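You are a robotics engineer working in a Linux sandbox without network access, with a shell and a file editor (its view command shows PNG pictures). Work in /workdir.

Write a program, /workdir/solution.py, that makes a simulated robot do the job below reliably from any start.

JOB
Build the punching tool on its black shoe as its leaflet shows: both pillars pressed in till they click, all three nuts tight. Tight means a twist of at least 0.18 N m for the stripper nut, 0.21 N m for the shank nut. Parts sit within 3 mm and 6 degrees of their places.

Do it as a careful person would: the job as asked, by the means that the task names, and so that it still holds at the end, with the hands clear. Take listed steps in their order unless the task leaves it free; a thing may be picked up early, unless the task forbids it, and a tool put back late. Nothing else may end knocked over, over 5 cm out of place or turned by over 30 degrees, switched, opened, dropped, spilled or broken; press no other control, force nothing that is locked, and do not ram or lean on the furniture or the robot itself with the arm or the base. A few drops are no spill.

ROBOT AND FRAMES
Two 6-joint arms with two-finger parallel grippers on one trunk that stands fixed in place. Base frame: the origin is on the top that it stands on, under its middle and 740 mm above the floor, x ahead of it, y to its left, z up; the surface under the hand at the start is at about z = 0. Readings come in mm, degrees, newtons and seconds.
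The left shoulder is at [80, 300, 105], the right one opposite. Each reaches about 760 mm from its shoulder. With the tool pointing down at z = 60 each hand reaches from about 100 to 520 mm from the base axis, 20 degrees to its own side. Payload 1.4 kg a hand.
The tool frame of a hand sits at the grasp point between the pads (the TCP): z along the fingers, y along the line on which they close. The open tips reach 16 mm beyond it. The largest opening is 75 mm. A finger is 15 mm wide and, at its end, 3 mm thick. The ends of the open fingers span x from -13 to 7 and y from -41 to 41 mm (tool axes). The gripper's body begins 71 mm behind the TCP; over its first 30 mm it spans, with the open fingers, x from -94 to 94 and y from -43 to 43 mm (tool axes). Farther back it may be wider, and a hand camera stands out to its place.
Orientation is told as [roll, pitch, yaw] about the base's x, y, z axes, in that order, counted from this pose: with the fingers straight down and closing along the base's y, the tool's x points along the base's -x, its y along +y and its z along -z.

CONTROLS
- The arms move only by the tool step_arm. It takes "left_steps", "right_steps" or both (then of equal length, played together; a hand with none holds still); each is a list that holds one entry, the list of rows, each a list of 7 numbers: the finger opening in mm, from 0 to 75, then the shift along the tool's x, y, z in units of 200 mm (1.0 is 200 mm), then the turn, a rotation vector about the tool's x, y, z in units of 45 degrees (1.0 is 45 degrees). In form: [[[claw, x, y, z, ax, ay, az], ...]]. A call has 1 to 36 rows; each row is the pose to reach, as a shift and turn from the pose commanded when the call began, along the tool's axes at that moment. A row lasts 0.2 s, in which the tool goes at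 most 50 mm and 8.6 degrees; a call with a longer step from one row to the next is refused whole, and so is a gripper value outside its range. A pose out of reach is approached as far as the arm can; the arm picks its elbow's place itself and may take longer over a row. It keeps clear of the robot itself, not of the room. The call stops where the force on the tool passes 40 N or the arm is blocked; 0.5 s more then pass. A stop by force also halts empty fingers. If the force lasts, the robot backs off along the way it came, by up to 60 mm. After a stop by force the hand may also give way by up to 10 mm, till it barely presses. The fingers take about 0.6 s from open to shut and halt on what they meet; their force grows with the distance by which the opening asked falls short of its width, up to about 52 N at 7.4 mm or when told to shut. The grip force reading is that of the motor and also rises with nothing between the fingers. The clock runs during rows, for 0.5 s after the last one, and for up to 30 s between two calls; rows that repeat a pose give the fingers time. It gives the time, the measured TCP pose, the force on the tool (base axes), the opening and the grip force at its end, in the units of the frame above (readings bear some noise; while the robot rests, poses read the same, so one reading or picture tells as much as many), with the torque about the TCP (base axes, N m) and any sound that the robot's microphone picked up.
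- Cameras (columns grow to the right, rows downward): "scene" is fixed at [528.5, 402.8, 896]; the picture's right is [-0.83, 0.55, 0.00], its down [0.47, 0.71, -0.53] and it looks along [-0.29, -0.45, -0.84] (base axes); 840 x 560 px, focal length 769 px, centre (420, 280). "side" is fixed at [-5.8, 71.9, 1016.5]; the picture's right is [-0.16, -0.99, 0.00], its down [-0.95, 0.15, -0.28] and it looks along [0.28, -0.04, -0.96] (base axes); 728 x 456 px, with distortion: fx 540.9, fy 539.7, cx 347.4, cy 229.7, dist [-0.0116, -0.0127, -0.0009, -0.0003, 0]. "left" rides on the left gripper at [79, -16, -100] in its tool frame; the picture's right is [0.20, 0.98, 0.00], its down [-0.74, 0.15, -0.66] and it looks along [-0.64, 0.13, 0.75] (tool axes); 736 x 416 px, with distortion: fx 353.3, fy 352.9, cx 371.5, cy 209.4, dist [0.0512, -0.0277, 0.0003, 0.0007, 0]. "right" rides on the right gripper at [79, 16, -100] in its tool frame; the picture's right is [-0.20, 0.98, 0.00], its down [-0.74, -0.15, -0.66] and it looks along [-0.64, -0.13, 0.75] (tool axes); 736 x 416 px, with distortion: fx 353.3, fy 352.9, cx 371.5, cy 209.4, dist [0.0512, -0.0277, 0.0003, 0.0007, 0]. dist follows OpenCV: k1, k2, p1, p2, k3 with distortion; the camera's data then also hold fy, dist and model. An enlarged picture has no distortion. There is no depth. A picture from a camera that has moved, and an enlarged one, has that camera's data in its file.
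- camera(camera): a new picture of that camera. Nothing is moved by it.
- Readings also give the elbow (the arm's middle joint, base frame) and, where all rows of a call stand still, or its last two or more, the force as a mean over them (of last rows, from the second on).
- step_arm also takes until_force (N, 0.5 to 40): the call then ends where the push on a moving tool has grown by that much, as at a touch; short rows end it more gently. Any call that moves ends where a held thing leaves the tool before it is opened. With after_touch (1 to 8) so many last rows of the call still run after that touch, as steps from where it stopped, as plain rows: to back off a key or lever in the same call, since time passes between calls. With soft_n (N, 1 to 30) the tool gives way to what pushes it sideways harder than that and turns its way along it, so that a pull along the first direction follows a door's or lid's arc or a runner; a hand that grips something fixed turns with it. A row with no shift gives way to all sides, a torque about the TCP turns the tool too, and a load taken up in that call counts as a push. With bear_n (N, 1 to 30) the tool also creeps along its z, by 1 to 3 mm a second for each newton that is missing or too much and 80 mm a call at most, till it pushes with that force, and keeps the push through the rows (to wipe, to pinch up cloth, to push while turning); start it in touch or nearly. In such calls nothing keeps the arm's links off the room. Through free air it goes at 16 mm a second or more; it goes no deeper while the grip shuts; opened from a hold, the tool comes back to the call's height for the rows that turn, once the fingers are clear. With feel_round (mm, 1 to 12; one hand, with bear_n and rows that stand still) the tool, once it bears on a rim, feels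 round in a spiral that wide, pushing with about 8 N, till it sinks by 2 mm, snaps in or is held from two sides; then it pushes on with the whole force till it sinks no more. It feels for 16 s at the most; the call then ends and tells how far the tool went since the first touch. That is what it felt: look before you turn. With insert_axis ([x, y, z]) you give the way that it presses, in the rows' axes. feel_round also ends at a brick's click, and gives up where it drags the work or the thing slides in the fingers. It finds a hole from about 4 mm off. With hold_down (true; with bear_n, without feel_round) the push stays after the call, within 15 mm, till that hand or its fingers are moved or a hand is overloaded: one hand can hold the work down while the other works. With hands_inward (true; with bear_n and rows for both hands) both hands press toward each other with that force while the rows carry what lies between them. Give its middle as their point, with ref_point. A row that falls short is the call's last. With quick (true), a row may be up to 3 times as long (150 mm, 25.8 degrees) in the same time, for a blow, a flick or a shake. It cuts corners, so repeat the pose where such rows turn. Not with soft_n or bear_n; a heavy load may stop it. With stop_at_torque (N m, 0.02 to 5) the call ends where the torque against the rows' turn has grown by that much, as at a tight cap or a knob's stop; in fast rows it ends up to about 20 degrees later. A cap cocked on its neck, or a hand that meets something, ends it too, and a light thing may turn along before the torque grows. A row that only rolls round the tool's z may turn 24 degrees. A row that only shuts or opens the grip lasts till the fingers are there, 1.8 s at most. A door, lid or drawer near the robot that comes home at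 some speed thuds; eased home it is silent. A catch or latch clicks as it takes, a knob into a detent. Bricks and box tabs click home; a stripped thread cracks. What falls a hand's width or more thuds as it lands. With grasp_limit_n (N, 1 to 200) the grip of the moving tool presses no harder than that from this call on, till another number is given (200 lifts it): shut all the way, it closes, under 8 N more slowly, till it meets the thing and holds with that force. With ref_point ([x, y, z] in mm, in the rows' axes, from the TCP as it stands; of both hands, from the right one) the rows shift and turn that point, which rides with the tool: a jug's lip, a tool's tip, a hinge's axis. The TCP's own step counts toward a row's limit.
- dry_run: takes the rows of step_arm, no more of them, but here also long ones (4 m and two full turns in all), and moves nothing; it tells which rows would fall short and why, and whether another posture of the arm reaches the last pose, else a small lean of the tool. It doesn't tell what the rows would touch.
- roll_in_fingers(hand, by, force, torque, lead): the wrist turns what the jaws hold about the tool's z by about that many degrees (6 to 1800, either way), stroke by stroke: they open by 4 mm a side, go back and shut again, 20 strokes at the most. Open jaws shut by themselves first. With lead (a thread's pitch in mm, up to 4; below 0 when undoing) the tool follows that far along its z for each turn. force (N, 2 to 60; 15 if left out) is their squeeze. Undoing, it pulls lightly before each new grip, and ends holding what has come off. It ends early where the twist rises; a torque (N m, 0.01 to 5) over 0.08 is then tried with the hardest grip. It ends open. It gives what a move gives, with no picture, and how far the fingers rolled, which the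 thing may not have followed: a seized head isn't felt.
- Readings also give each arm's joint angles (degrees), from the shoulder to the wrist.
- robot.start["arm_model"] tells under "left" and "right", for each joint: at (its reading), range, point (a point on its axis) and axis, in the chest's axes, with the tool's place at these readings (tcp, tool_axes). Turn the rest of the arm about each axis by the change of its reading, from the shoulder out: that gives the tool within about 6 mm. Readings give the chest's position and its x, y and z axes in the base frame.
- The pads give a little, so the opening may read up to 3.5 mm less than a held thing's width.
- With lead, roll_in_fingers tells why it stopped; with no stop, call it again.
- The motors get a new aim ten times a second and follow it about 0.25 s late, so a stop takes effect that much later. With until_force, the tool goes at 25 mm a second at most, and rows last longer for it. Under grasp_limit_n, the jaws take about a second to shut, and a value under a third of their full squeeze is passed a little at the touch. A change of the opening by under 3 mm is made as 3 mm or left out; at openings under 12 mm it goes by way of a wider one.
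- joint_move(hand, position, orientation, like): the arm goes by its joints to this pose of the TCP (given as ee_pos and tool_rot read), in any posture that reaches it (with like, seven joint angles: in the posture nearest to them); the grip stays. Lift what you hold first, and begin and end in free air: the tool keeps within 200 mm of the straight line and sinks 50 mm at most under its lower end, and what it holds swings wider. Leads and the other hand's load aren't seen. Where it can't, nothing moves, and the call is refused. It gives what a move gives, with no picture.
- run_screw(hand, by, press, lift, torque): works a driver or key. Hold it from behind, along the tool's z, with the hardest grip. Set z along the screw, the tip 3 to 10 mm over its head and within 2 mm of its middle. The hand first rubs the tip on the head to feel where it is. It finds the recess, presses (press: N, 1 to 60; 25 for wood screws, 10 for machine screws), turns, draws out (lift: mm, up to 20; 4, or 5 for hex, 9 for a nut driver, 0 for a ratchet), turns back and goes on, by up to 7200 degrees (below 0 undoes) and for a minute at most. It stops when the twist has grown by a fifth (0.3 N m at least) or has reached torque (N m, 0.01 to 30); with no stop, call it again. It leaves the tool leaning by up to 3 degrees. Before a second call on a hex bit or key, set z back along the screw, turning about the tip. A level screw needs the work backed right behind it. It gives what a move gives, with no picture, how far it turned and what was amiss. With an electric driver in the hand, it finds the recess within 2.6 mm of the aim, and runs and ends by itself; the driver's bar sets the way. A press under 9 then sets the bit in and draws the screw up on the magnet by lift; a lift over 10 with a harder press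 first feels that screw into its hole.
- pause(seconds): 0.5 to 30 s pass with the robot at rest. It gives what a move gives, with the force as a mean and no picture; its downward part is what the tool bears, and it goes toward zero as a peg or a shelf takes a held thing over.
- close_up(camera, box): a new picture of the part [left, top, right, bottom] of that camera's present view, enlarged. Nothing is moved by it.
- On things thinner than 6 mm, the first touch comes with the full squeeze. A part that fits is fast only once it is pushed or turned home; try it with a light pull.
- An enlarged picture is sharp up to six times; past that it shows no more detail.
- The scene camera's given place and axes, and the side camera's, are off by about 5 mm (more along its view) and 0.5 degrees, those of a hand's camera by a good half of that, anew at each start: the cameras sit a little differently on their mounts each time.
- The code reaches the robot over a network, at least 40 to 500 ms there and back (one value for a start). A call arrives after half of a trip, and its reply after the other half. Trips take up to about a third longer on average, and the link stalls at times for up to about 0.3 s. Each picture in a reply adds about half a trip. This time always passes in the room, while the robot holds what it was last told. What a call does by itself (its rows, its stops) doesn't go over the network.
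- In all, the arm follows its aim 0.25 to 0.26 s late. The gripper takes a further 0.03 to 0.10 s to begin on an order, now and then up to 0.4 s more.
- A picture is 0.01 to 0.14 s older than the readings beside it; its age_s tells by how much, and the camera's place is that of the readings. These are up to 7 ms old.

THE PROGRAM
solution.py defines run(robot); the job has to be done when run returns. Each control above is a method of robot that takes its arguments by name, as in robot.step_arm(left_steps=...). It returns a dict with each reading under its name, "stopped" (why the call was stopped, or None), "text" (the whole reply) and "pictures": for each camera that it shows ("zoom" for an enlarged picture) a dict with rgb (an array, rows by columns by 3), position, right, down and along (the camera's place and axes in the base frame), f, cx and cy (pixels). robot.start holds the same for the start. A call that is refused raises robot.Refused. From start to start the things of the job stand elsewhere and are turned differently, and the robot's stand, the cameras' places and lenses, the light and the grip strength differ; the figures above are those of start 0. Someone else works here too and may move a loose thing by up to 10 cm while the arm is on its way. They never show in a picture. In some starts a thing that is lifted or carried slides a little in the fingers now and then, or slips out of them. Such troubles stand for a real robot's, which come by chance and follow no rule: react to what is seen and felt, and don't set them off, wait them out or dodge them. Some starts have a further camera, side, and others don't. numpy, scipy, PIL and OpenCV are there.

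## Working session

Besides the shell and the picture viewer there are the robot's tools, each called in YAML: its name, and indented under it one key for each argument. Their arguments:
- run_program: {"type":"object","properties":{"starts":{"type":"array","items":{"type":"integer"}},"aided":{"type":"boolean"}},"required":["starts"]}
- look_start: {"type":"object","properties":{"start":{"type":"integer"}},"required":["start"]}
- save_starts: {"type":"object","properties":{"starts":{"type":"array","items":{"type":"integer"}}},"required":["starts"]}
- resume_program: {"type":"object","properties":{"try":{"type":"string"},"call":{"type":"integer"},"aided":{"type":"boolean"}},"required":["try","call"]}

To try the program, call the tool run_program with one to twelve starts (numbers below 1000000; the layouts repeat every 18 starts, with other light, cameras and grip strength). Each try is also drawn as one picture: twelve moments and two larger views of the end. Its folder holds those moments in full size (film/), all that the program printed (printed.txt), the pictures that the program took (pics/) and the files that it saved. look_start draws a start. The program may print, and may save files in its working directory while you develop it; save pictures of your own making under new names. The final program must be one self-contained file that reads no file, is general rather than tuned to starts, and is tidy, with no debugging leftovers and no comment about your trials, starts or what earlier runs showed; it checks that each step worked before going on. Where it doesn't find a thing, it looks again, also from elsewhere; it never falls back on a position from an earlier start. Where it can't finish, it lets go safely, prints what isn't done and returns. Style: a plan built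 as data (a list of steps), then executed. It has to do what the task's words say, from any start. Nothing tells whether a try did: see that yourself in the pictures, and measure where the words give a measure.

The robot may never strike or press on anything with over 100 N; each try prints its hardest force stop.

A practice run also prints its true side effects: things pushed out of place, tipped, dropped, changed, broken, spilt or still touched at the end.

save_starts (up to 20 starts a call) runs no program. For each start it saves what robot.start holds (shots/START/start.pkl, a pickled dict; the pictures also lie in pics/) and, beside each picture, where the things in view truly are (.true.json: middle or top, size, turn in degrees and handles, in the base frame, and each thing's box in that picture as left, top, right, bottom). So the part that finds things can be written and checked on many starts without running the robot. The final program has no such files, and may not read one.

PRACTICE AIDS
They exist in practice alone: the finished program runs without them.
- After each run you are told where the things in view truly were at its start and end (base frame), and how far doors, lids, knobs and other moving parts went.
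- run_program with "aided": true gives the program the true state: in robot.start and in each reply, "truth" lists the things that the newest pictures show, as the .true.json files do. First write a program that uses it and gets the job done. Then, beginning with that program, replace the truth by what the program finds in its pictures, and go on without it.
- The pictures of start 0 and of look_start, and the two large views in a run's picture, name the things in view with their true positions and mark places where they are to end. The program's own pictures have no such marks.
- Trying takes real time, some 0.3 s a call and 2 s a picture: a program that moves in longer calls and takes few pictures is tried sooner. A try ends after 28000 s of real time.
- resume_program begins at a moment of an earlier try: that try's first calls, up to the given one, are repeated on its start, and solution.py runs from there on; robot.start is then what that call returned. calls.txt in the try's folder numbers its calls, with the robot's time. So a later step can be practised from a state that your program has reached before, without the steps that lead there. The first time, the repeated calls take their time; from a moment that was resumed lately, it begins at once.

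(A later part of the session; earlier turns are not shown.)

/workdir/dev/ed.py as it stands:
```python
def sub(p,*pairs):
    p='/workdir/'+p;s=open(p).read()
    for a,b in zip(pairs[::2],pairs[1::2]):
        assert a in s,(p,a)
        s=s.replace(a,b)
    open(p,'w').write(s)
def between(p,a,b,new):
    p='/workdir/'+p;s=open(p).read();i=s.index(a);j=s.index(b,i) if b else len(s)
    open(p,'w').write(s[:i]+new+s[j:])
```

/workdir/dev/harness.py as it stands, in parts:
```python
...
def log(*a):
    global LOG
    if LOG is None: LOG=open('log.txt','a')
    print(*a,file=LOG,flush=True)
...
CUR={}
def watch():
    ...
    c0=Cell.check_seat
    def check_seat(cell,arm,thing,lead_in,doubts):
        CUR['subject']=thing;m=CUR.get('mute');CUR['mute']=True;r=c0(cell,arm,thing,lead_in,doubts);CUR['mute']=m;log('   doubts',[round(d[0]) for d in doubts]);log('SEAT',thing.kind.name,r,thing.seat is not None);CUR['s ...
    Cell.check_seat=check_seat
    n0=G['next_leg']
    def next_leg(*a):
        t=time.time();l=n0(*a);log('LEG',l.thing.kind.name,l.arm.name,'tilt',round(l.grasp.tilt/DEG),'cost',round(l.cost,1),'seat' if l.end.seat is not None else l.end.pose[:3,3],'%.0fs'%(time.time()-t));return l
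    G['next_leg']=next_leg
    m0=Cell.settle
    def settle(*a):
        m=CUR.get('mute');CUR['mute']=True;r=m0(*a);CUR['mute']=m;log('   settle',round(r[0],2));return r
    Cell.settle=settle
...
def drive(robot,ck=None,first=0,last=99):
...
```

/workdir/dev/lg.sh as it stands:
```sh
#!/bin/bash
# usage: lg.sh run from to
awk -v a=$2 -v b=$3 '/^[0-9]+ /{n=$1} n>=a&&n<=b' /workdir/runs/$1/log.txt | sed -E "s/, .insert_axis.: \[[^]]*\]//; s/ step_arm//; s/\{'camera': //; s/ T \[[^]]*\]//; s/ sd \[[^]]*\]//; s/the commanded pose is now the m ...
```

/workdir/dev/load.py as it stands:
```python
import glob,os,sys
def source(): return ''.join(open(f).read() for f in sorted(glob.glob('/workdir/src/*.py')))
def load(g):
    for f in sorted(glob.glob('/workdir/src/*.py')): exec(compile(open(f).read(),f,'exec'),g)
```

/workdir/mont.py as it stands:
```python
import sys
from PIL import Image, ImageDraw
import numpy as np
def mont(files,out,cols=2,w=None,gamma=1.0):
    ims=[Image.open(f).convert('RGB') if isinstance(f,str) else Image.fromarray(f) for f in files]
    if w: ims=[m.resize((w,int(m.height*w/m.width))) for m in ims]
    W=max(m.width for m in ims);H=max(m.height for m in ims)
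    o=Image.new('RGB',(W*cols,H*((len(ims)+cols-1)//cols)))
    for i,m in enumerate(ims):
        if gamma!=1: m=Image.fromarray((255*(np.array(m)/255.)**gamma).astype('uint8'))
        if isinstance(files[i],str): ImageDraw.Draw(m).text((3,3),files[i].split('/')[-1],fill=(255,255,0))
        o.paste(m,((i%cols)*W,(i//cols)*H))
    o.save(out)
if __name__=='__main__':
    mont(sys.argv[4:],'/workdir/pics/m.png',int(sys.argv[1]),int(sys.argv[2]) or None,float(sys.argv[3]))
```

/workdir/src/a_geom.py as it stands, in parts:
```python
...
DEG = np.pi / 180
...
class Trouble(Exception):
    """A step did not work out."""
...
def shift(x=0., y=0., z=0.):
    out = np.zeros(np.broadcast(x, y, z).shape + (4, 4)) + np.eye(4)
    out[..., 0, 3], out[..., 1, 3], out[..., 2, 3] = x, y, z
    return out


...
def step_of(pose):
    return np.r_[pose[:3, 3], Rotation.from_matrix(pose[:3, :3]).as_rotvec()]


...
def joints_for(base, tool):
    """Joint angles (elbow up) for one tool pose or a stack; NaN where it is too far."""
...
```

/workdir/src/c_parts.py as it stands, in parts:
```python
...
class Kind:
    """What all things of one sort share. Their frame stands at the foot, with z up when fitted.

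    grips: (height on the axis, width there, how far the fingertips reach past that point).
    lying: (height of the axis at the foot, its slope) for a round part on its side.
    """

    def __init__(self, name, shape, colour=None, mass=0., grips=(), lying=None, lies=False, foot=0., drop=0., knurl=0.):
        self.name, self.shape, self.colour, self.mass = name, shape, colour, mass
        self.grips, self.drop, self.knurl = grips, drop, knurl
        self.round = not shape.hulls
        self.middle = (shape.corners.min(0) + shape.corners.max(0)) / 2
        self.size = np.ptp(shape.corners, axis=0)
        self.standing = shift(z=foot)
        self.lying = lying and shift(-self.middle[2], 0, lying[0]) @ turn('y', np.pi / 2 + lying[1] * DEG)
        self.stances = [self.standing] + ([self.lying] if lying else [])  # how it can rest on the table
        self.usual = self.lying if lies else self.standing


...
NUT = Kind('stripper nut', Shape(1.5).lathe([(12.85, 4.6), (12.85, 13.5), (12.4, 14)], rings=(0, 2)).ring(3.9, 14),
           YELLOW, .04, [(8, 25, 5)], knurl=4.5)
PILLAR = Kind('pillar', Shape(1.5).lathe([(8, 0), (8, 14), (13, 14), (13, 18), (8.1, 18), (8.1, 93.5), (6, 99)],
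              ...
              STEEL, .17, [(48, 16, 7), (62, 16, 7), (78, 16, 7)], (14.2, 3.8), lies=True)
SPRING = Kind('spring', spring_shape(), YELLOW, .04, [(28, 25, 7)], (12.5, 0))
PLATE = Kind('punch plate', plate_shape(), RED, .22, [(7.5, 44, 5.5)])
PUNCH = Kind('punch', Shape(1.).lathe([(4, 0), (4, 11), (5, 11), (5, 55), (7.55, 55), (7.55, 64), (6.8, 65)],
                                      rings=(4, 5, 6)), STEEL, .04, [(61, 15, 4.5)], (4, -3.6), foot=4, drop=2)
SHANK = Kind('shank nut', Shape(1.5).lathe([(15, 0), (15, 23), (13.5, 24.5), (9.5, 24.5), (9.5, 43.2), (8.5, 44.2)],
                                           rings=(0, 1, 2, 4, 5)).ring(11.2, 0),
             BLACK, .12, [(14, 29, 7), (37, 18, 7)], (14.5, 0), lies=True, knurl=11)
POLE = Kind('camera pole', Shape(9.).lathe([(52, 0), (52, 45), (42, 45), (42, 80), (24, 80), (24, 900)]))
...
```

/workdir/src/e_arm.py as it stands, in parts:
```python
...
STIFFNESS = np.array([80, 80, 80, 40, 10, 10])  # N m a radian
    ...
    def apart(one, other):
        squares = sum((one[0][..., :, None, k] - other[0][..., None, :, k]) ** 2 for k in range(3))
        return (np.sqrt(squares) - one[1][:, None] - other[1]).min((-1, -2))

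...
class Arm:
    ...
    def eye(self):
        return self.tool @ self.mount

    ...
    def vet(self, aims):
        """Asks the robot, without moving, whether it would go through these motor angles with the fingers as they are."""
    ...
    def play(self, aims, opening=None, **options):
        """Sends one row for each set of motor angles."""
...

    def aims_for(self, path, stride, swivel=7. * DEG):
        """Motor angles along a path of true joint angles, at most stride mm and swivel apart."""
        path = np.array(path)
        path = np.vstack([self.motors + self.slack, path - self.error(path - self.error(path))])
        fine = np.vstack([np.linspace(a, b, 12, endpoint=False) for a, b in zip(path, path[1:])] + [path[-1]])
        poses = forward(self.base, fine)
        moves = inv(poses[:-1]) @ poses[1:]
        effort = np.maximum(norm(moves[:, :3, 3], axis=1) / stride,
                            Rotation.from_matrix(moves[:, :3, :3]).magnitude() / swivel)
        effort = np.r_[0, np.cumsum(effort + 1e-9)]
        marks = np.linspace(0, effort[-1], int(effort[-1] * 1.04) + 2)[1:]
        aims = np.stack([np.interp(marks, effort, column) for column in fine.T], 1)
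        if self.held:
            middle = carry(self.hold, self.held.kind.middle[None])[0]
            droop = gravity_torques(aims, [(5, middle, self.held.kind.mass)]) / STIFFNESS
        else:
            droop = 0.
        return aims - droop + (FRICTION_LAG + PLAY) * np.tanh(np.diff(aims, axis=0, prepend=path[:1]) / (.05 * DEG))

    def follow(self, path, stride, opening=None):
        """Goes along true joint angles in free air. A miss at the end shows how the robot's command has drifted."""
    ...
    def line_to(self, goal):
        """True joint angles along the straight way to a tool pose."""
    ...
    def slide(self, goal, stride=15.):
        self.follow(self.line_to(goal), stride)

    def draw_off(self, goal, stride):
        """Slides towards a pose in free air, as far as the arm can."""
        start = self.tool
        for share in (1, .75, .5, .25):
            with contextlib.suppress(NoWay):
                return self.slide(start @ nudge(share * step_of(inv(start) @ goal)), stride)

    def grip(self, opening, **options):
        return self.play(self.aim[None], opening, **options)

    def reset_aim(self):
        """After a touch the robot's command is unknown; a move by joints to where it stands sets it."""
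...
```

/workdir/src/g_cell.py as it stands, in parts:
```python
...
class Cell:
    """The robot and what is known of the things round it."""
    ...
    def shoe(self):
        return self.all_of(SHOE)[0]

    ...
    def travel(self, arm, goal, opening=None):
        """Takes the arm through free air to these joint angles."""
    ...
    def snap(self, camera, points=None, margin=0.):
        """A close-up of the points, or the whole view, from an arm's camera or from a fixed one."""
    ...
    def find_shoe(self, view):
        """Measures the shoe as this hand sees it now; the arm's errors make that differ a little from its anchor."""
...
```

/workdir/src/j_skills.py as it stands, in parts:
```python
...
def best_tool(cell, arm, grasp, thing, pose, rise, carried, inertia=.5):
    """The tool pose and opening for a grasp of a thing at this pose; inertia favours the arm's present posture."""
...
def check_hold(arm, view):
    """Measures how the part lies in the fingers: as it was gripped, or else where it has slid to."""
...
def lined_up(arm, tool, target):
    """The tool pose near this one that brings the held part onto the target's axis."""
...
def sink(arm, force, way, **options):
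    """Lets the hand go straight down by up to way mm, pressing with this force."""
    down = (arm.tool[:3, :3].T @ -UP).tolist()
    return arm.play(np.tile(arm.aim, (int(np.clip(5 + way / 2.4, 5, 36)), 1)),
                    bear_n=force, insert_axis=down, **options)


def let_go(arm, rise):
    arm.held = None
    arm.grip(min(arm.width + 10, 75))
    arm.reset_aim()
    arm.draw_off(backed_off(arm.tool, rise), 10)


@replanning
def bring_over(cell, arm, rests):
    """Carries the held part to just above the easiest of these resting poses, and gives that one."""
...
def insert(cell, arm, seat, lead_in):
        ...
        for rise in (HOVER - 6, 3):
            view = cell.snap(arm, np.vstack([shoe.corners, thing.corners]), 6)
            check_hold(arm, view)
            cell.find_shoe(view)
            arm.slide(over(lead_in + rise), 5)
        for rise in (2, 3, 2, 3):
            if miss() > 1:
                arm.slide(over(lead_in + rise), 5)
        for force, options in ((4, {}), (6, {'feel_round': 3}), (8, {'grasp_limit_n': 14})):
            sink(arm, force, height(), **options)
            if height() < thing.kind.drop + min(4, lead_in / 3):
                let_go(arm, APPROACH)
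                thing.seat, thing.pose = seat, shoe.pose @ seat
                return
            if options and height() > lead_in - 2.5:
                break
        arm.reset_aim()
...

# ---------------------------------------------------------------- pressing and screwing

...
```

```bash
cd /workdir; cat > /tmp/e.py <<'E'
from ed import *
sub('src/j_skills.py',"{'feel_round': 3}","{'feel_round': 7}",'''    arm.grip(min(arm.width + 10, 75))
    arm.reset_aim()
''','''    arm.reset_aim()
    arm.grip(min(arm.width + 10, 75))
''')
E
cd dev; PYTHONPATH=. python /tmp/e.py
```

```text
(no output)
```

resume_program:
  try: "034_start42"
  call: 195

```text
start 42: the program ran to its end; ended at 355 s after 75 calls; force stops 0; side effects: none; picture: runs/037_start42/film.png
truly, at the start (base frame, mm): die shoe middle [273.0, -194.0, 28.0], turned -89.0 degrees; die spring middle [307.0, 8.0, 22.0], turned -6.0 degrees; die spring middle [118.0, -154.0, 22.0], turned -71.0 degrees; round die middle [204.0, -64.0, 11.0], turned -74.0 degrees; stripper bar middle [402.0, -411.0, 5.0], turned -124.0 degrees; punch plate middle [179.0, -359.0, 13.0], turned -85.0 degrees; round punch middle [350.0, 45.0, 37.0], turned -90.0 degrees; guide pillar middle [404.0, -130.0, 11.0], turned -18.0 degrees; stripper nut middle [309.0, -392.0, 7.0], turned 7.0 degrees; guide pillar middle [396.0, 93.0, 11.0], turned 87.0 degrees; stripper nut middle [251.0, -58.0, 7.0], turned 171.0 degrees; shank nut middle [249.0, -425.0, 15.0], turned 25.0 degrees; hexagon stone middle [336.0, 278.0, 9.0], turned -76.0 degrees; round stone middle [334.0, 222.0, 10.0], turned -90.0 degrees; small round stone middle [282.0, 250.0, 9.0], turned -90.0 degrees; square stone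 middle [230.0, 280.0, 9.0], turned -70.0 degrees
truly, at the end (base frame, mm): die shoe middle [273.0, -194.0, 28.0], turned -89.0 degrees; die spring middle [307.0, 8.0, 22.0], turned -6.0 degrees; die spring middle [118.0, -154.0, 22.0], turned -71.0 degrees; round die middle [272.0, -194.0, 21.0], turned -57.0 degrees; stripper bar middle [273.0, -195.0, 39.0], turned -89.0 degrees; punch plate middle [179.0, -359.0, 13.0], turned -85.0 degrees; round punch middle [350.0, 45.0, 37.0], turned -90.0 degrees; guide pillar middle [404.0, -130.0, 11.0], turned -18.0 degrees; stripper nut middle [346.0, -199.0, 7.0], turned 93.0 degrees; guide pillar middle [396.0, 93.0, 11.0], turned 87.0 degrees; stripper nut middle [303.0, -193.0, 57.0], turned 162.0 degrees; shank nut middle [249.0, -425.0, 15.0], turned 25.0 degrees; square stone middle [230.0, 280.0, 9.0], turned -70.0 degrees; small round stone middle [282.0, 250.0, 9.0], turned -90.0 degrees; hexagon stone middle [228.0, 220.0, 9.0], turned -50.0 degrees; hexagon stone middle [336.0, 278.0, 9.0], turned -76.0 degrees
DONE t 354.9 real 119
```

```bash
cd /workdir; dev/lg.sh 037_start42 213 260 430 | grep -v '   fit'
```

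```text
214 right t 277.3 rows 2  [306.3, -200.6, 75.4] [4.5, 14.8, 139.6] F [-1.5, -2.0, 0.3] w 24.4 56.5  
216 right t 278.3 rows 1  [307.0, -200.9, 76.4] [4.7, 14.8, 139.3] F [-1.9, -2.1, -1.8] w 24.4 56.3  
217 right t 280.6 rows 8 {'bear_n': 4} [310.4, -201.2, 73.3] [3.9, 15.8, 138.8] F [1.0, 0.1, 4.9] w 24.4 56.2  
   SUNK [ -3.33 -31.55  55.27]
218 right t 297.9 rows 7 {'bear_n': 6, 'feel_round': 7} [315.3, -198.0, 68.2] [2.6, 19.6, 138.0] F [3.7, -3.7, 4.7] w 24.2 55.8  the right tool went since the first touch: [6.5, 1.5, -5.0]
   SUNK [ -2.11 -37.86  50.26]
219 joint_move right t 298.8 rows 0  [316.6, -198.7, 69.1] [2.4, 20.0, 137.9] F [-0.3, -2.2, -0.3] w 24.2 56.1  
220 right t 299.9 rows 1  [316.2, -199.0, 68.7] [2.5, 19.8, 137.8] F [0.3, -1.0, -0.6] w 34.3 0.0  
222 right t 301.9 rows 6  [309.6, -191.8, 117.4] [2.5, 19.8, 137.9] F [-0.3, -1.1, -0.8] w 34.3 0.1  
223 close_up 'right', 'box': [178, 0, 705, 298]}
   doubts []
SEAT stripper nut False True
225 right t 304.2 rows 2  [297.0, -213.2, 115.9] [3.2, 12.0, 137.3] F [1.4, 2.9, 0.7] w 34.3 0.0  
226 close_up 'right', 'box': [150, 0, 652, 284]}
   doubts []
SEAT stripper nut False True
228 right t 306.3 rows 3  [351.1, -129.3, 133.7] [-6.0, 13.0, 149.9] F [-3.2, -2.8, -1.6] w 34.3 0.0  
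229 close_up 'right', 'box': [271, 0, 736, 263]}
   doubts []
SEAT stripper nut False True
231 right t 309.7 rows 9  [285.7, -193.0, 137.3] [-50.9, 6.4, 110.7] F [1.6, -2.0, -1.2] w 34.3 0.2  
232 close_up 'right', 'box': [296, 0, 736, 249]}
   doubts []
SEAT stripper nut False True
234 right t 313.5 rows 9  [288.0, -164.0, 292.5] [-17.0, 46.6, 153.5] F [0.3, -1.8, -3.3] w 34.3 0.0  
235 close_up 'right', 'box': [0, 0, 736, 416]}
237 right t 315.2 rows 3  [268.6, -132.5, 211.5] [-36.9, 36.4, 136.0] F [0.8, 1.4, 2.6] w 34.3 0.1  
238 close_up 'right', 'box': [0, 0, 736, 416]}
240 right t 317.8 rows 7  [233.0, -150.6, 163.2] [1.0, 13.7, 165.8] F [-1.2, -1.6, -0.4] w 34.3 0.1  
241 close_up 'right', 'box': [0, 0, 736, 416]}
243 right t 321.0 rows 8  [375.7, -186.7, 122.4] [-29.3, 17.0, 113.4] F [-1.0, -0.9, 1.0] w 34.3 0.0  
244 close_up 'right', 'box': [400, 37, 649, 178]}
   settle 0.78
LOOK stripper nut [ 355.  -192.5    9.3] [-1.83 -3.06 -0.24] True False
LEG stripper nut right tilt 15 cost 1.9 seat 1s
245 right t 323.3 rows 1  [376.2, -187.2, 122.2] [-29.4, 17.0, 113.3] F [-0.5, 0.9, 0.6] w 45.2 0.1  
247 right t 325.5 rows 7  [251.8, -58.2, 70.5] [2.9, 18.0, 152.4] F [1.0, -1.1, -0.6] w 45.2 0.0  
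248 close_up 'right', 'box': [244, 58, 498, 201]}
   settle 0.87
LOOK stripper nut [255.46 -53.42   8.7 ] [-0.07  0.04  0.19] True False
250 right t 327.9 rows 6  [258.9, -62.4, 21.4] [2.7, 17.8, 152.2] F [0.1, 0.6, 1.5] w 45.2 0.1  
251 right t 329.5 rows 1 {'grasp_limit_n': 200} [259.0, -62.9, 21.1] [2.8, 17.8, 152.3] F [0.2, 0.7, 1.8] w 24.7 55.9  
253 right t 331.1 rows 3  [258.7, -62.4, 62.5] [2.9, 17.8, 152.5] F [-0.7, -0.4, -1.7] w 24.7 55.8  
254 close_up 'right', 'box': [258, 118, 478, 242]}
256 right t 333.6 rows 6  [306.2, -198.7, 89.0] [2.8, 16.1, 138.2] F [1.1, 0.6, 1.3] w 24.7 56.9  
258 close_up 'right', 'box': [149, 0, 712, 318]}
260 right t 335.6 rows 2  [307.6, -201.3, 82.8] [4.0, 15.6, 138.5] F [0.0, 0.6, 1.1] w 24.7 56.1  
```

```bash
cd /workdir; cat > /tmp/e.py <<'E'
from ed import *
sub('src/e_arm.py','''    def aims_for(self, path, stride, swivel=7. * DEG):
        """Motor angles along a path of true joint angles, at most stride mm and swivel apart."""
''','''    def aims_for(self, path, stride, swivel=7. * DEG, bearing=0.):
        """Motor angles along a path of true joint angles, at most stride mm and swivel apart.

        They allow for friction and for the held part's weight, or let that part bear down with some newtons.
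        """
''','self.held.kind.mass)]) / STIFFNESS','self.held.kind.mass - bearing / 9.8)]) / STIFFNESS')
between('src/j_skills.py','@replanning\ndef insert','# ---------------------------------------------------------------- pressing','''def circle(arm, tool, radius):
    """Lets the held part bear lightly on what stops it, and moves it in a spiral round this pose, out and back."""
    phase = np.linspace(0, np.pi, 60)
    x, y = radius * np.sin(phase) * [np.cos(8 * phase), np.sin(8 * phase)]
    arm.reset_aim()
    arm.play(arm.aims_for(joints_for(arm.base, shift(x, y) @ tool), .62 * radius, bearing=3)[:36])


class Insertion:
    """A held part on its way down to a seat on the shoe, which it begins to enter lead_in mm higher."""

    def __init__(self, cell, arm, seat, lead_in):
        self.cell, self.arm, self.thing, self.seat, self.lead_in = cell, arm, arm.held, seat, lead_in
        self.tool = best_tool(cell, arm, arm.grasp, self.thing, cell.shoe.pose @ seat, lead_in + HOVER, True)[0]
        self.aside = np.eye(4)

    def over(self, rise):
        """The tool's pose with the part this high over its seat."""
        return lined_up(self.arm, self.tool, self.cell.shoe.pose @ self.aside @ shift(z=rise) @ self.seat)

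    @property
    def height(self):
        return (inv(self.cell.shoe.pose @ self.seat) @ self.thing.pose)[2, 3]

    @property
    def miss(self):
        step = step_of(inv(self.over(self.height) @ self.arm.hold) @ self.thing.pose)
        return norm(step[:2]) + abs(step[5]) * self.thing.kind.size[0] / 3 * (not self.thing.kind.round)

    @property
    def seated(self):
        return self.height < self.thing.kind.drop and self.miss < 4.5

    def line_up(self):
        """Measures part and shoe in one picture, twice, and brings the part to just above its way in."""
        cell, arm = self.cell, self.arm
        for rise in (HOVER - 6, 3):
            view = cell.snap(arm, np.vstack([cell.shoe.corners, self.thing.corners]), 6)
            check_hold(arm, view)
            cell.find_shoe(view)
            arm.slide(self.over(self.lead_in + rise), 5)
        for _ in range(3):
            if self.miss > 1:
                rises = self.lead_in + np.array([7, 5, 3])
                arm.follow(joints_for(arm.base, np.array([self.over(rise) for rise in rises])), 3)

    def feel_in(self):
        """Lowers the part, and circles it wherever it sticks. Tells whether it has reached its seat."""
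        arm = self.arm
        arm.play(arm.aims_for(arm.line_to(self.over(self.lead_in - 5)), 2))
        for radius, force in ((0, 4), (2, 4), (3.5, 6), (3.5, 8)):
            if radius:
                circle(arm, self.over(self.height - 1), radius)
            if self.miss > 6:
                break
            if self.height < self.lead_in - 3.5 and not self.seated:
                sink(arm, force, self.height)
            if self.seated:
                return True
        return False

    def lift(self):
        self.arm.reset_aim()
        self.arm.draw_off(shift(z=self.lead_in + HOVER - self.height) @ self.arm.tool, 8)


@replanning
def insert(cell, arm, seat, lead_in):
    """Sets the held part on its seat; where it does not go in, it is tried again a little aside."""
    insertion, thing = Insertion(cell, arm, seat, lead_in), arm.held
    cell.travel(arm, joints_for(arm.base, insertion.over(lead_in + HOVER)))
    arm.vet(arm.aims_for(arm.line_to(insertion.over(-2)), 10))
    for aside in ((0, 0), (1.5, 0), (-.8, 1.3), (-.8, -1.3)):
        insertion.aside = shift(*aside)
        insertion.line_up()
        if insertion.feel_in():
            let_go(arm, APPROACH)
            thing.seat, thing.pose = seat, cell.shoe.pose @ seat
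            return
        insertion.lift()
    raise Trouble(f'the {thing.kind.name} does not go onto its seat')


''')
sub('src/c_parts.py','drop=0., knurl','drop=3., knurl',"knurl=4.5","drop=1.7, knurl=4.5","foot=4, drop=2","foot=4, drop=6","lies=True, knurl=11","lies=True, drop=1.7, knurl=11",
'''    lying: (height of the axis at the foot, its slope) for a round part on its side.
''','''    lying: (height of the axis at the foot, its slope) for a round part on its side.
    drop: from how far above its seat it may be let go. knurl: the height at which a nut's rim begins.
''')
E
cd dev; PYTHONPATH=. python /tmp/e.py; cd ..; sed -n '/^def shift/,/^def turn/p' src/a_geom.py; cat dev/t24.py; for k in 'shank nut' 'spring' 'punch plate' punch pillar die 'stripper bar'; do echo $k; python dev/t24.py "$k" '027*' '034*' | tail -7 | cut -c1-150; done
```

```text
def shift(x=0., y=0., z=0.):
    out = np.zeros(np.broadcast(x, y, z).shape + (4, 4)) + np.eye(4)
    out[..., 0, 3], out[..., 1, 3], out[..., 2, 3] = x, y, z
    return out


def turn(axis, angle):
# for the last insert snap of each insertion: where the held part's foot was (shoe frame, rel. seat) in the following calls
from harness import *
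want=sys.argv[1]
for pat in sys.argv[2:]:
  L=[(f,c,v,name) for f,c,v,name,thing in snaps(pat+'/snaps/*insert*') if c.arms[name=='right'].held and want in c.arms[name=='right'].held.kind.name]
  for k,(f,c,v,name) in enumerate(L):
    n=int(f.split('/')[-1][:4]);run=f.split('/')[0]
    if k+1<len(L) and L[k+1][0].split('/')[0]==run and int(L[k+1][0].split('/')[-1][:4])-n<4: continue
    a=c.arms[name=='right']
    try: check_hold(a,v);c.find_shoe(v)
    except Trouble as e: print(f,e);continue
    seats=[s for st in PLAN if st.action is mount and st.arguments[0] is a.held.kind for s in st.arguments[1]]
    seat=min(seats,key=lambda s:norm((c.shoe.pose@s)[:2,3]-a.held.pose[:2,3]));o=[]
    for l in open('/workdir/runs/'+run+'/log.txt'):
        m=re.match(r'(\d+) step_arm \w+ t \S+ rows \d+ (\{.*\})? *(\[[^]]*\]) (\[[^]]*\]) F (\[[^]]*\]) T \[[^]]*\] w (\S+)',l)
        if m and n<int(m[1])<n+12:
            a.take_in({name+'_ee_pos':eval(m[3]),name+'_tool_rot':eval(m[4]),name+'_width':0,name+'_force':[0,0,0]})
            p=inv(c.shoe.pose@seat)@a.held.pose;o.append('%s%s'%(np.round(p[:3,3],1),'' if not m[2] else 'F%.0f'%eval(m[5])[2]))
            if float(m[6])>a.grasp.width+5 or (not m[2] and o[:-1] and "F" in o[-2]): break
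    print(run[1:3],run[-2:],n,name[0],'t%d'%(a.grasp.tilt/DEG),'lean%.1f'%(angle_between(p[:3,2],UP)/DEG),re.sub(' +',' ',' '.join(o)).replace('[ ','['))
shank nut
27 18 397 l t65 lean0.6 [-1.1 1.2 8.8] [0.7 0. -1.3]F2 [1.2 -0.9 -4. ]
27 32 467 r t75 lean0.7 [-0.7 1.3 10.2] [-0.5 0.1 -1.2]F3 [-0.4 -0.5 -5.6]
34 37 815 r t70 lean1.8 [-0.4 -0.5 17.3] [-0. 0.4 -0.4]F2 [-0.7 0.5 -3.1]
spring
27 18 347 r t22 lean0.2 [-0.9 0.6 82.6] [0.6 0.7 2.9]F0 [-0.2 0.9 2.4]
27 32 396 r t29 lean0.1 [-0.6 0.5 81.1] [-0.6 -0.8 4. ]F0 [-0.5 -0.9 4. ]
27 32 414 l t22 lean0.6 [1. 1.2 78.1] [0.1 -0.3 4.7]F1 [0.7 -1.3 -3.2]F4 [-2. -2.3 -8.1]
27 34 357 l t29 lean1.7 [1.1 0.3 79.2] [1. -1.1 3.8]F1 [0.6 -3. -0.4]F4 [1.9 -1.9 -2.3]
27 34 375 r t29 lean0.2 [0.1 -0.9 82.5] [0.7 -0.3 3.4]F0 [0.6 -0.5 3.2]
34 37 659 l t22 lean0.9 [-0.3 -0.3 82.8] [0.4 0.2 2.7]F-0 [1.5 -0.1 2.4]
34 37 685 l t29 lean0.9 [-0.5 -0.2 84.6] [0.9 -0.3 7.9]F-1 [-0.3 -0.9 -0.7]F4 [3. -3.9 -3.1]
punch plate
27 18 363 r t-7 lean0.2 [1. 1.5 28.8] [1.5 0.6 -2.8]F4 [0.3 0.8 -4. ]
27 32 432 r t-7 lean0.6 [0.8 1. 33.3] [0.7 0.6 -0.9]F4 [0.8 1. -1. ]
27 34 391 r t7 lean0.5 [-2.9 -0.3 27.4] [-0.9 -1.1 -5. ]F3 [0.1 -0.1 -6.6]
34 37 713 r t-7 lean0.8 [1.1 -0.5 37. ] [-0.5 0.6 36.4] [-0.1 1. -2.1]F5 [-1.1 2. -3.2]
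punch
27 18 381 l t37 lean1.3 [-1.4 0.6 55.5] [0.3 -4.1 1.3]F3 [0.9 -3.4 -3.7]
27 32 432 r t-7 lean0.6 [0.8 1. 33.3] [0.7 0.6 -0.9]F4 [0.8 1. -1. ]
27 32 450 l t37 lean1.9 [1.2 0.8 57.5] [1.4 -3.7 7.9]F4 [-0.8 -4.4 6.9]
27 34 391 r t7 lean0.5 [-2.9 -0.3 27.4] [-0.9 -1.1 -5. ]F3 [0.1 -0.1 -6.6]
27 34 408 l t29 lean1.5 [2.2 0.7 54.3] [0.5 3.8 -0.7]F4 [0.9 2. -1.7]
34 37 713 r t-7 lean0.8 [1.1 -0.5 37. ] [-0.5 0.6 36.4] [-0.1 1. -2.1]F5 [-1.1 2. -3.2]
34 37 744 l t22 lean0.2 [0. 0.2 56.4] [0.7 0. 3.8]F6 [0.8 -0.9 -0.1]
pillar
34 39 531 r t67 lean4.9 [-0.4 3.8 19. ] [2.2 6.4 14.2]F2 [2.1 6.4 14.2]F1 [2.5 6.8 28.9]
34 39 573 r t67 lean1.0 [2.9 2. 18.3] [1.4 2.1 17.5] [1.1 3.1 17.6] [0.8 3.6 17.5] [0.9 3.4 17.4] [0.8 4. 17.3]F4
34 39 592 r t67 lean2.3 [-0.6 2.4 17.6] [0.5 7. 17. ]F5 [0.9 6.9 17.3]F0 [0.1 5.1 22.8]
34 39 603 r t67 lean1.1 [-1.2 2.8 18.1] [0.1 3.9 17.4] [0.3 3.4 17.3] [0.6 3.8 17.5] [0.6 3.8 17.3] [0.3 4.7 17.3]F2
34 42 538 r t67 lean0.5 [0.3 -2.2 17.2] [-0.4 -2.3 17.5] [-1.1 -2.7 17.1] [-1. -2.8 17.1] [-1.1 -2.6 17.1] [-1.3 -2.9 16.8]F4
34 42 557 r t67 lean0.5 [-0.4 -1. 16.8] [-2.2 -2.7 16.2]F4 [-1.8 -2.4 16.4]F-1 [1. -3.5 26.1]
34 42 568 r t67 lean2.2 [-0.3 1.5 17.5] [-1.6 0.6 6.1]F4 [-2.8 -0.6 5.9]F5 [-4.1 -2. 5.4]F7 [-3.1 -2.3 6.3]F0 [-0.8 -2.7 28.7]
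die
27 27 104 l t7 lean0.4 [0.1 1. 11.4] [-0.1 0.1 0.3]F3 [-0.2 0.2 0.4]
27 32 134 r t0 lean0.5 [-1. 1.4 11.6] [-0.2 -0. -0. ]F5 [-0.9 0.1 0.7]
27 34 104 l t7 lean1.0 [1.9 1.6 10.4] [1.9 1.3 9.2]F4 [1.5 0.5 8. ]F8 [-0.2 -1.2 -2. ]F7 [0.6 -1.7 -6.6]
34 37 219 l t0 lean0.5 [0.4 -0.1 13.8] [0.6 -0.1 -0.4]F5 [-0.2 -0.5 -0.5]
34 38 155 l t0 lean0.6 [-0.3 0.1 13.6] [-0.6 0.3 -0.4]F3 [-0.7 -0.2 -0.6]
34 39 163 r t0 lean0.4 [1.3 1.1 15.3] [0. 0.5 12.4] [0.1 0.1 -0. ]F5 [1.2 1.2 0.4]
34 42 160 r t0 lean0.5 [-0.2 -1.3 13.6] [-0.2 -0. 11.7] [-0.4 -0.2 -0.3]F3 [-0.4 -0.1 -1.3]
stripper bar
27 27 121 r t7 lean0.6 [2.3 2. 21. ] [0.2 -0.1 -0.5]F4 [-0.1 -0.5 -2.5]
27 32 150 r t0 lean0.6 [-0.2 1. 20.2] [-1.5 -0.1 0.3]F3 [-1.5 0.3 0.7]
27 34 123 r t-7 lean0.7 [-0.1 -0.4 18.1] [0.2 -0.9 -0.1]F3 [-0.9 -1.5 -0.2]
34 37 268 r t0 lean0.8 [-1.4 -0.4 24.1] [-0.3 -0.1 22.9] [0.3 0.2 -0.3]F3 [0.2 0.3 -0.9]
34 38 233 l t14 lean0.1 [0.2 0.7 24.8] [-0.6 -0.4 -0.2]F5 [-0.9 2.9 -1.6]
34 39 190 r t22 lean1.8 [0.3 -0.5 22.9] [0.7 -0.5 0.5]F3 [2.6 -2.1 -2.5]
34 42 187 r t0 lean0.3 [-0.6 -0.7 23.6] [-0.4 0.6 -0. ]F3 [0.6 1.3 -2.5]
```

```bash
cd /workdir; cat > /tmp/e.py <<'E'
from ed import *
sub('src/c_parts.py',"[(28, 25, 7)], (12.5, 0))","[(28, 25, 7)], (12.5, 0), drop=5)")
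between('src/j_skills.py','''    @property
    def seated''','''    def line_up''','')
between('src/j_skills.py','''        for radius, force in ((0, 4)''','''    def lift''','''        for radius, force in ((0, 4), (2, 4), (3.5, 6), (3.5, 8)):
            if radius:
                circle(arm, self.over(self.height - 1), radius)
            if self.miss > 6.5:
                return False
            if drop <= self.height < self.lead_in - 3.5:
                sink(arm, force, self.height)
            if self.height < drop:
                return True
        return self.height < min(self.lead_in - 7, 8)

''')
sub('src/j_skills.py','''        arm = self.arm
        arm.play(arm.aims_for(arm.line_to(self.over''','''        arm, drop = self.arm, self.thing.kind.drop
        arm.play(arm.aims_for(arm.line_to(self.over''')
sub('dev/harness.py','''    m0=Cell.settle
''','''    p0=Arm.play
    def play(arm,*a,**k):
        r=p0(arm,*a,**k);i=CUR.get('ins')
        if i and i.arm is arm and arm.held is i.thing and i.height<i.lead_in+8: log('   AT',(inv(i.cell.shoe.pose@i.seat)@arm.held.pose)[:3,3].round(1),sys._getframe(1).f_code.co_name)
        return r
    Arm.play=play
    i0=Insertion.__init__
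    def init(s,*a): i0(s,*a);CUR['ins']=s
    Insertion.__init__=init
    m0=Cell.settle
''')
E
cd dev; PYTHONPATH=. python /tmp/e.py; cd ..; cat > solution.py <<'E'
import sys;sys.path.insert(0,'/workdir/dev')
import harness as H
from harness import *
def run(robot):
    l0=H.G['lined_up']
    def lined_up(arm,tool,target): return l0(arm,tool,shift(x=-2,y=-2)@target)
    H.G.update(lined_up=lined_up)
    drive(robot,ck='034_start42/ck/*_s04.pkl',last=5)
E
```

```text
(no output)
```

resume_program:
  try: "034_start42"
  call: 195

```text
start 42: the program ran to its end; ended at 298 s after 29 calls; force stops 0; side effects: none; picture: runs/038_start42/film.png
truly, at the start (base frame, mm): die shoe middle [273.0, -194.0, 28.0], turned -89.0 degrees; die spring middle [307.0, 8.0, 22.0], turned -6.0 degrees; die spring middle [118.0, -154.0, 22.0], turned -71.0 degrees; round die middle [204.0, -64.0, 11.0], turned -74.0 degrees; stripper bar middle [402.0, -411.0, 5.0], turned -124.0 degrees; punch plate middle [179.0, -359.0, 13.0], turned -85.0 degrees; round punch middle [350.0, 45.0, 37.0], turned -90.0 degrees; guide pillar middle [404.0, -130.0, 11.0], turned -18.0 degrees; stripper nut middle [309.0, -392.0, 7.0], turned 7.0 degrees; guide pillar middle [396.0, 93.0, 11.0], turned 87.0 degrees; stripper nut middle [251.0, -58.0, 7.0], turned 171.0 degrees; shank nut middle [249.0, -425.0, 15.0], turned 25.0 degrees; hexagon stone middle [336.0, 278.0, 9.0], turned -76.0 degrees; round stone middle [334.0, 222.0, 10.0], turned -90.0 degrees; small round stone middle [282.0, 250.0, 9.0], turned -90.0 degrees; square stone middle [230.0, 280.0, 9.0], turned -70.0 degrees
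truly, at the end (base frame, mm): die shoe middle [273.0, -194.0, 28.0], turned -89.0 degrees; die spring middle [307.0, 8.0, 22.0], turned -6.0 degrees; die spring middle [118.0, -154.0, 22.0], turned -71.0 degrees; round die middle [272.0, -194.0, 21.0], turned -57.0 degrees; stripper bar middle [273.0, -195.0, 39.0], turned -89.0 degrees; punch plate middle [179.0, -359.0, 13.0], turned -85.0 degrees; round punch middle [350.0, 45.0, 37.0], turned -90.0 degrees; guide pillar middle [404.0, -130.0, 11.0], turned -18.0 degrees; stripper nut middle [303.0, -193.0, 57.0], turned 81.0 degrees; guide pillar middle [396.0, 93.0, 11.0], turned 87.0 degrees; stripper nut middle [251.0, -58.0, 7.0], turned 171.0 degrees; shank nut middle [249.0, -425.0, 15.0], turned 25.0 degrees; square stone middle [230.0, 280.0, 9.0], turned -70.0 degrees; small round stone middle [282.0, 250.0, 9.0], turned -90.0 degrees; hexagon stone middle [228.0, 220.0, 9.0], turned -50.0 degrees; hexagon stone middle [336.0, 278.0, 9.0], turned -76.0 degrees
DONE t 297.3 real 52
```

```bash
cd /workdir; dev/lg.sh 038_start42 213 260 230 | grep -v '   fit'
```

```text
214 right t 277.0 rows 2  [306.9, -199.8, 76.7] [4.5, 14.5, 139.2] F [-0.7, 0.4, -0.1] w 24.4 55.9  
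   AT [-1.7  2.2  8.3] follow
215 right t 278.7 rows 5  [307.3, -200.6, 73.7] [4.5, 15.2, 139.2] F [0.7, 0.5, 4.5] w 24.4 55.9  
   AT [-3.7  1.2  5.3] feel_in
216 joint_move right t 279.6 rows 0  [307.2, -200.6, 73.9] [4.5, 15.2, 139.2] F [-0.7, -0.8, 0.0] w 24.4 56.2  
217 right t 286.1 rows 29  [307.1, -200.8, 73.5] [4.8, 14.8, 139.2] F [-0.6, -0.3, 3.2] w 24.4 55.3  
   AT [-2.9  1.9  5. ] circle
218 joint_move right t 287.0 rows 0  [307.4, -201.5, 74.1] [4.8, 15.0, 139.1] F [0.8, 1.7, 1.3] w 24.4 56.1  
219 right t 293.3 rows 28  [306.7, -197.1, 68.7] [4.0, 13.9, 138.9] F [-2.5, -1.3, 0.0] w 24.2 55.8  
   AT [1.3 2.  0.3] circle
220 joint_move right t 294.2 rows 0  [306.7, -196.6, 68.8] [4.0, 13.9, 138.9] F [0.4, -0.6, 1.7] w 24.2 55.9  
221 right t 295.2 rows 1  [306.5, -196.6, 68.8] [4.0, 13.9, 138.9] F [0.2, -0.1, 0.1] w 34.3 0.0  
223 right t 297.3 rows 6  [302.3, -191.3, 117.3] [4.1, 14.0, 139.1] F [-0.8, -0.8, 0.0] w 34.3 0.0  
224 close_up 'right', 'box': [182, 0, 669, 275]}
   doubts []
SEAT stripper nut True True
ck 224 5 t 297.3 real 52
>> DONE t 297.3 real 52
```

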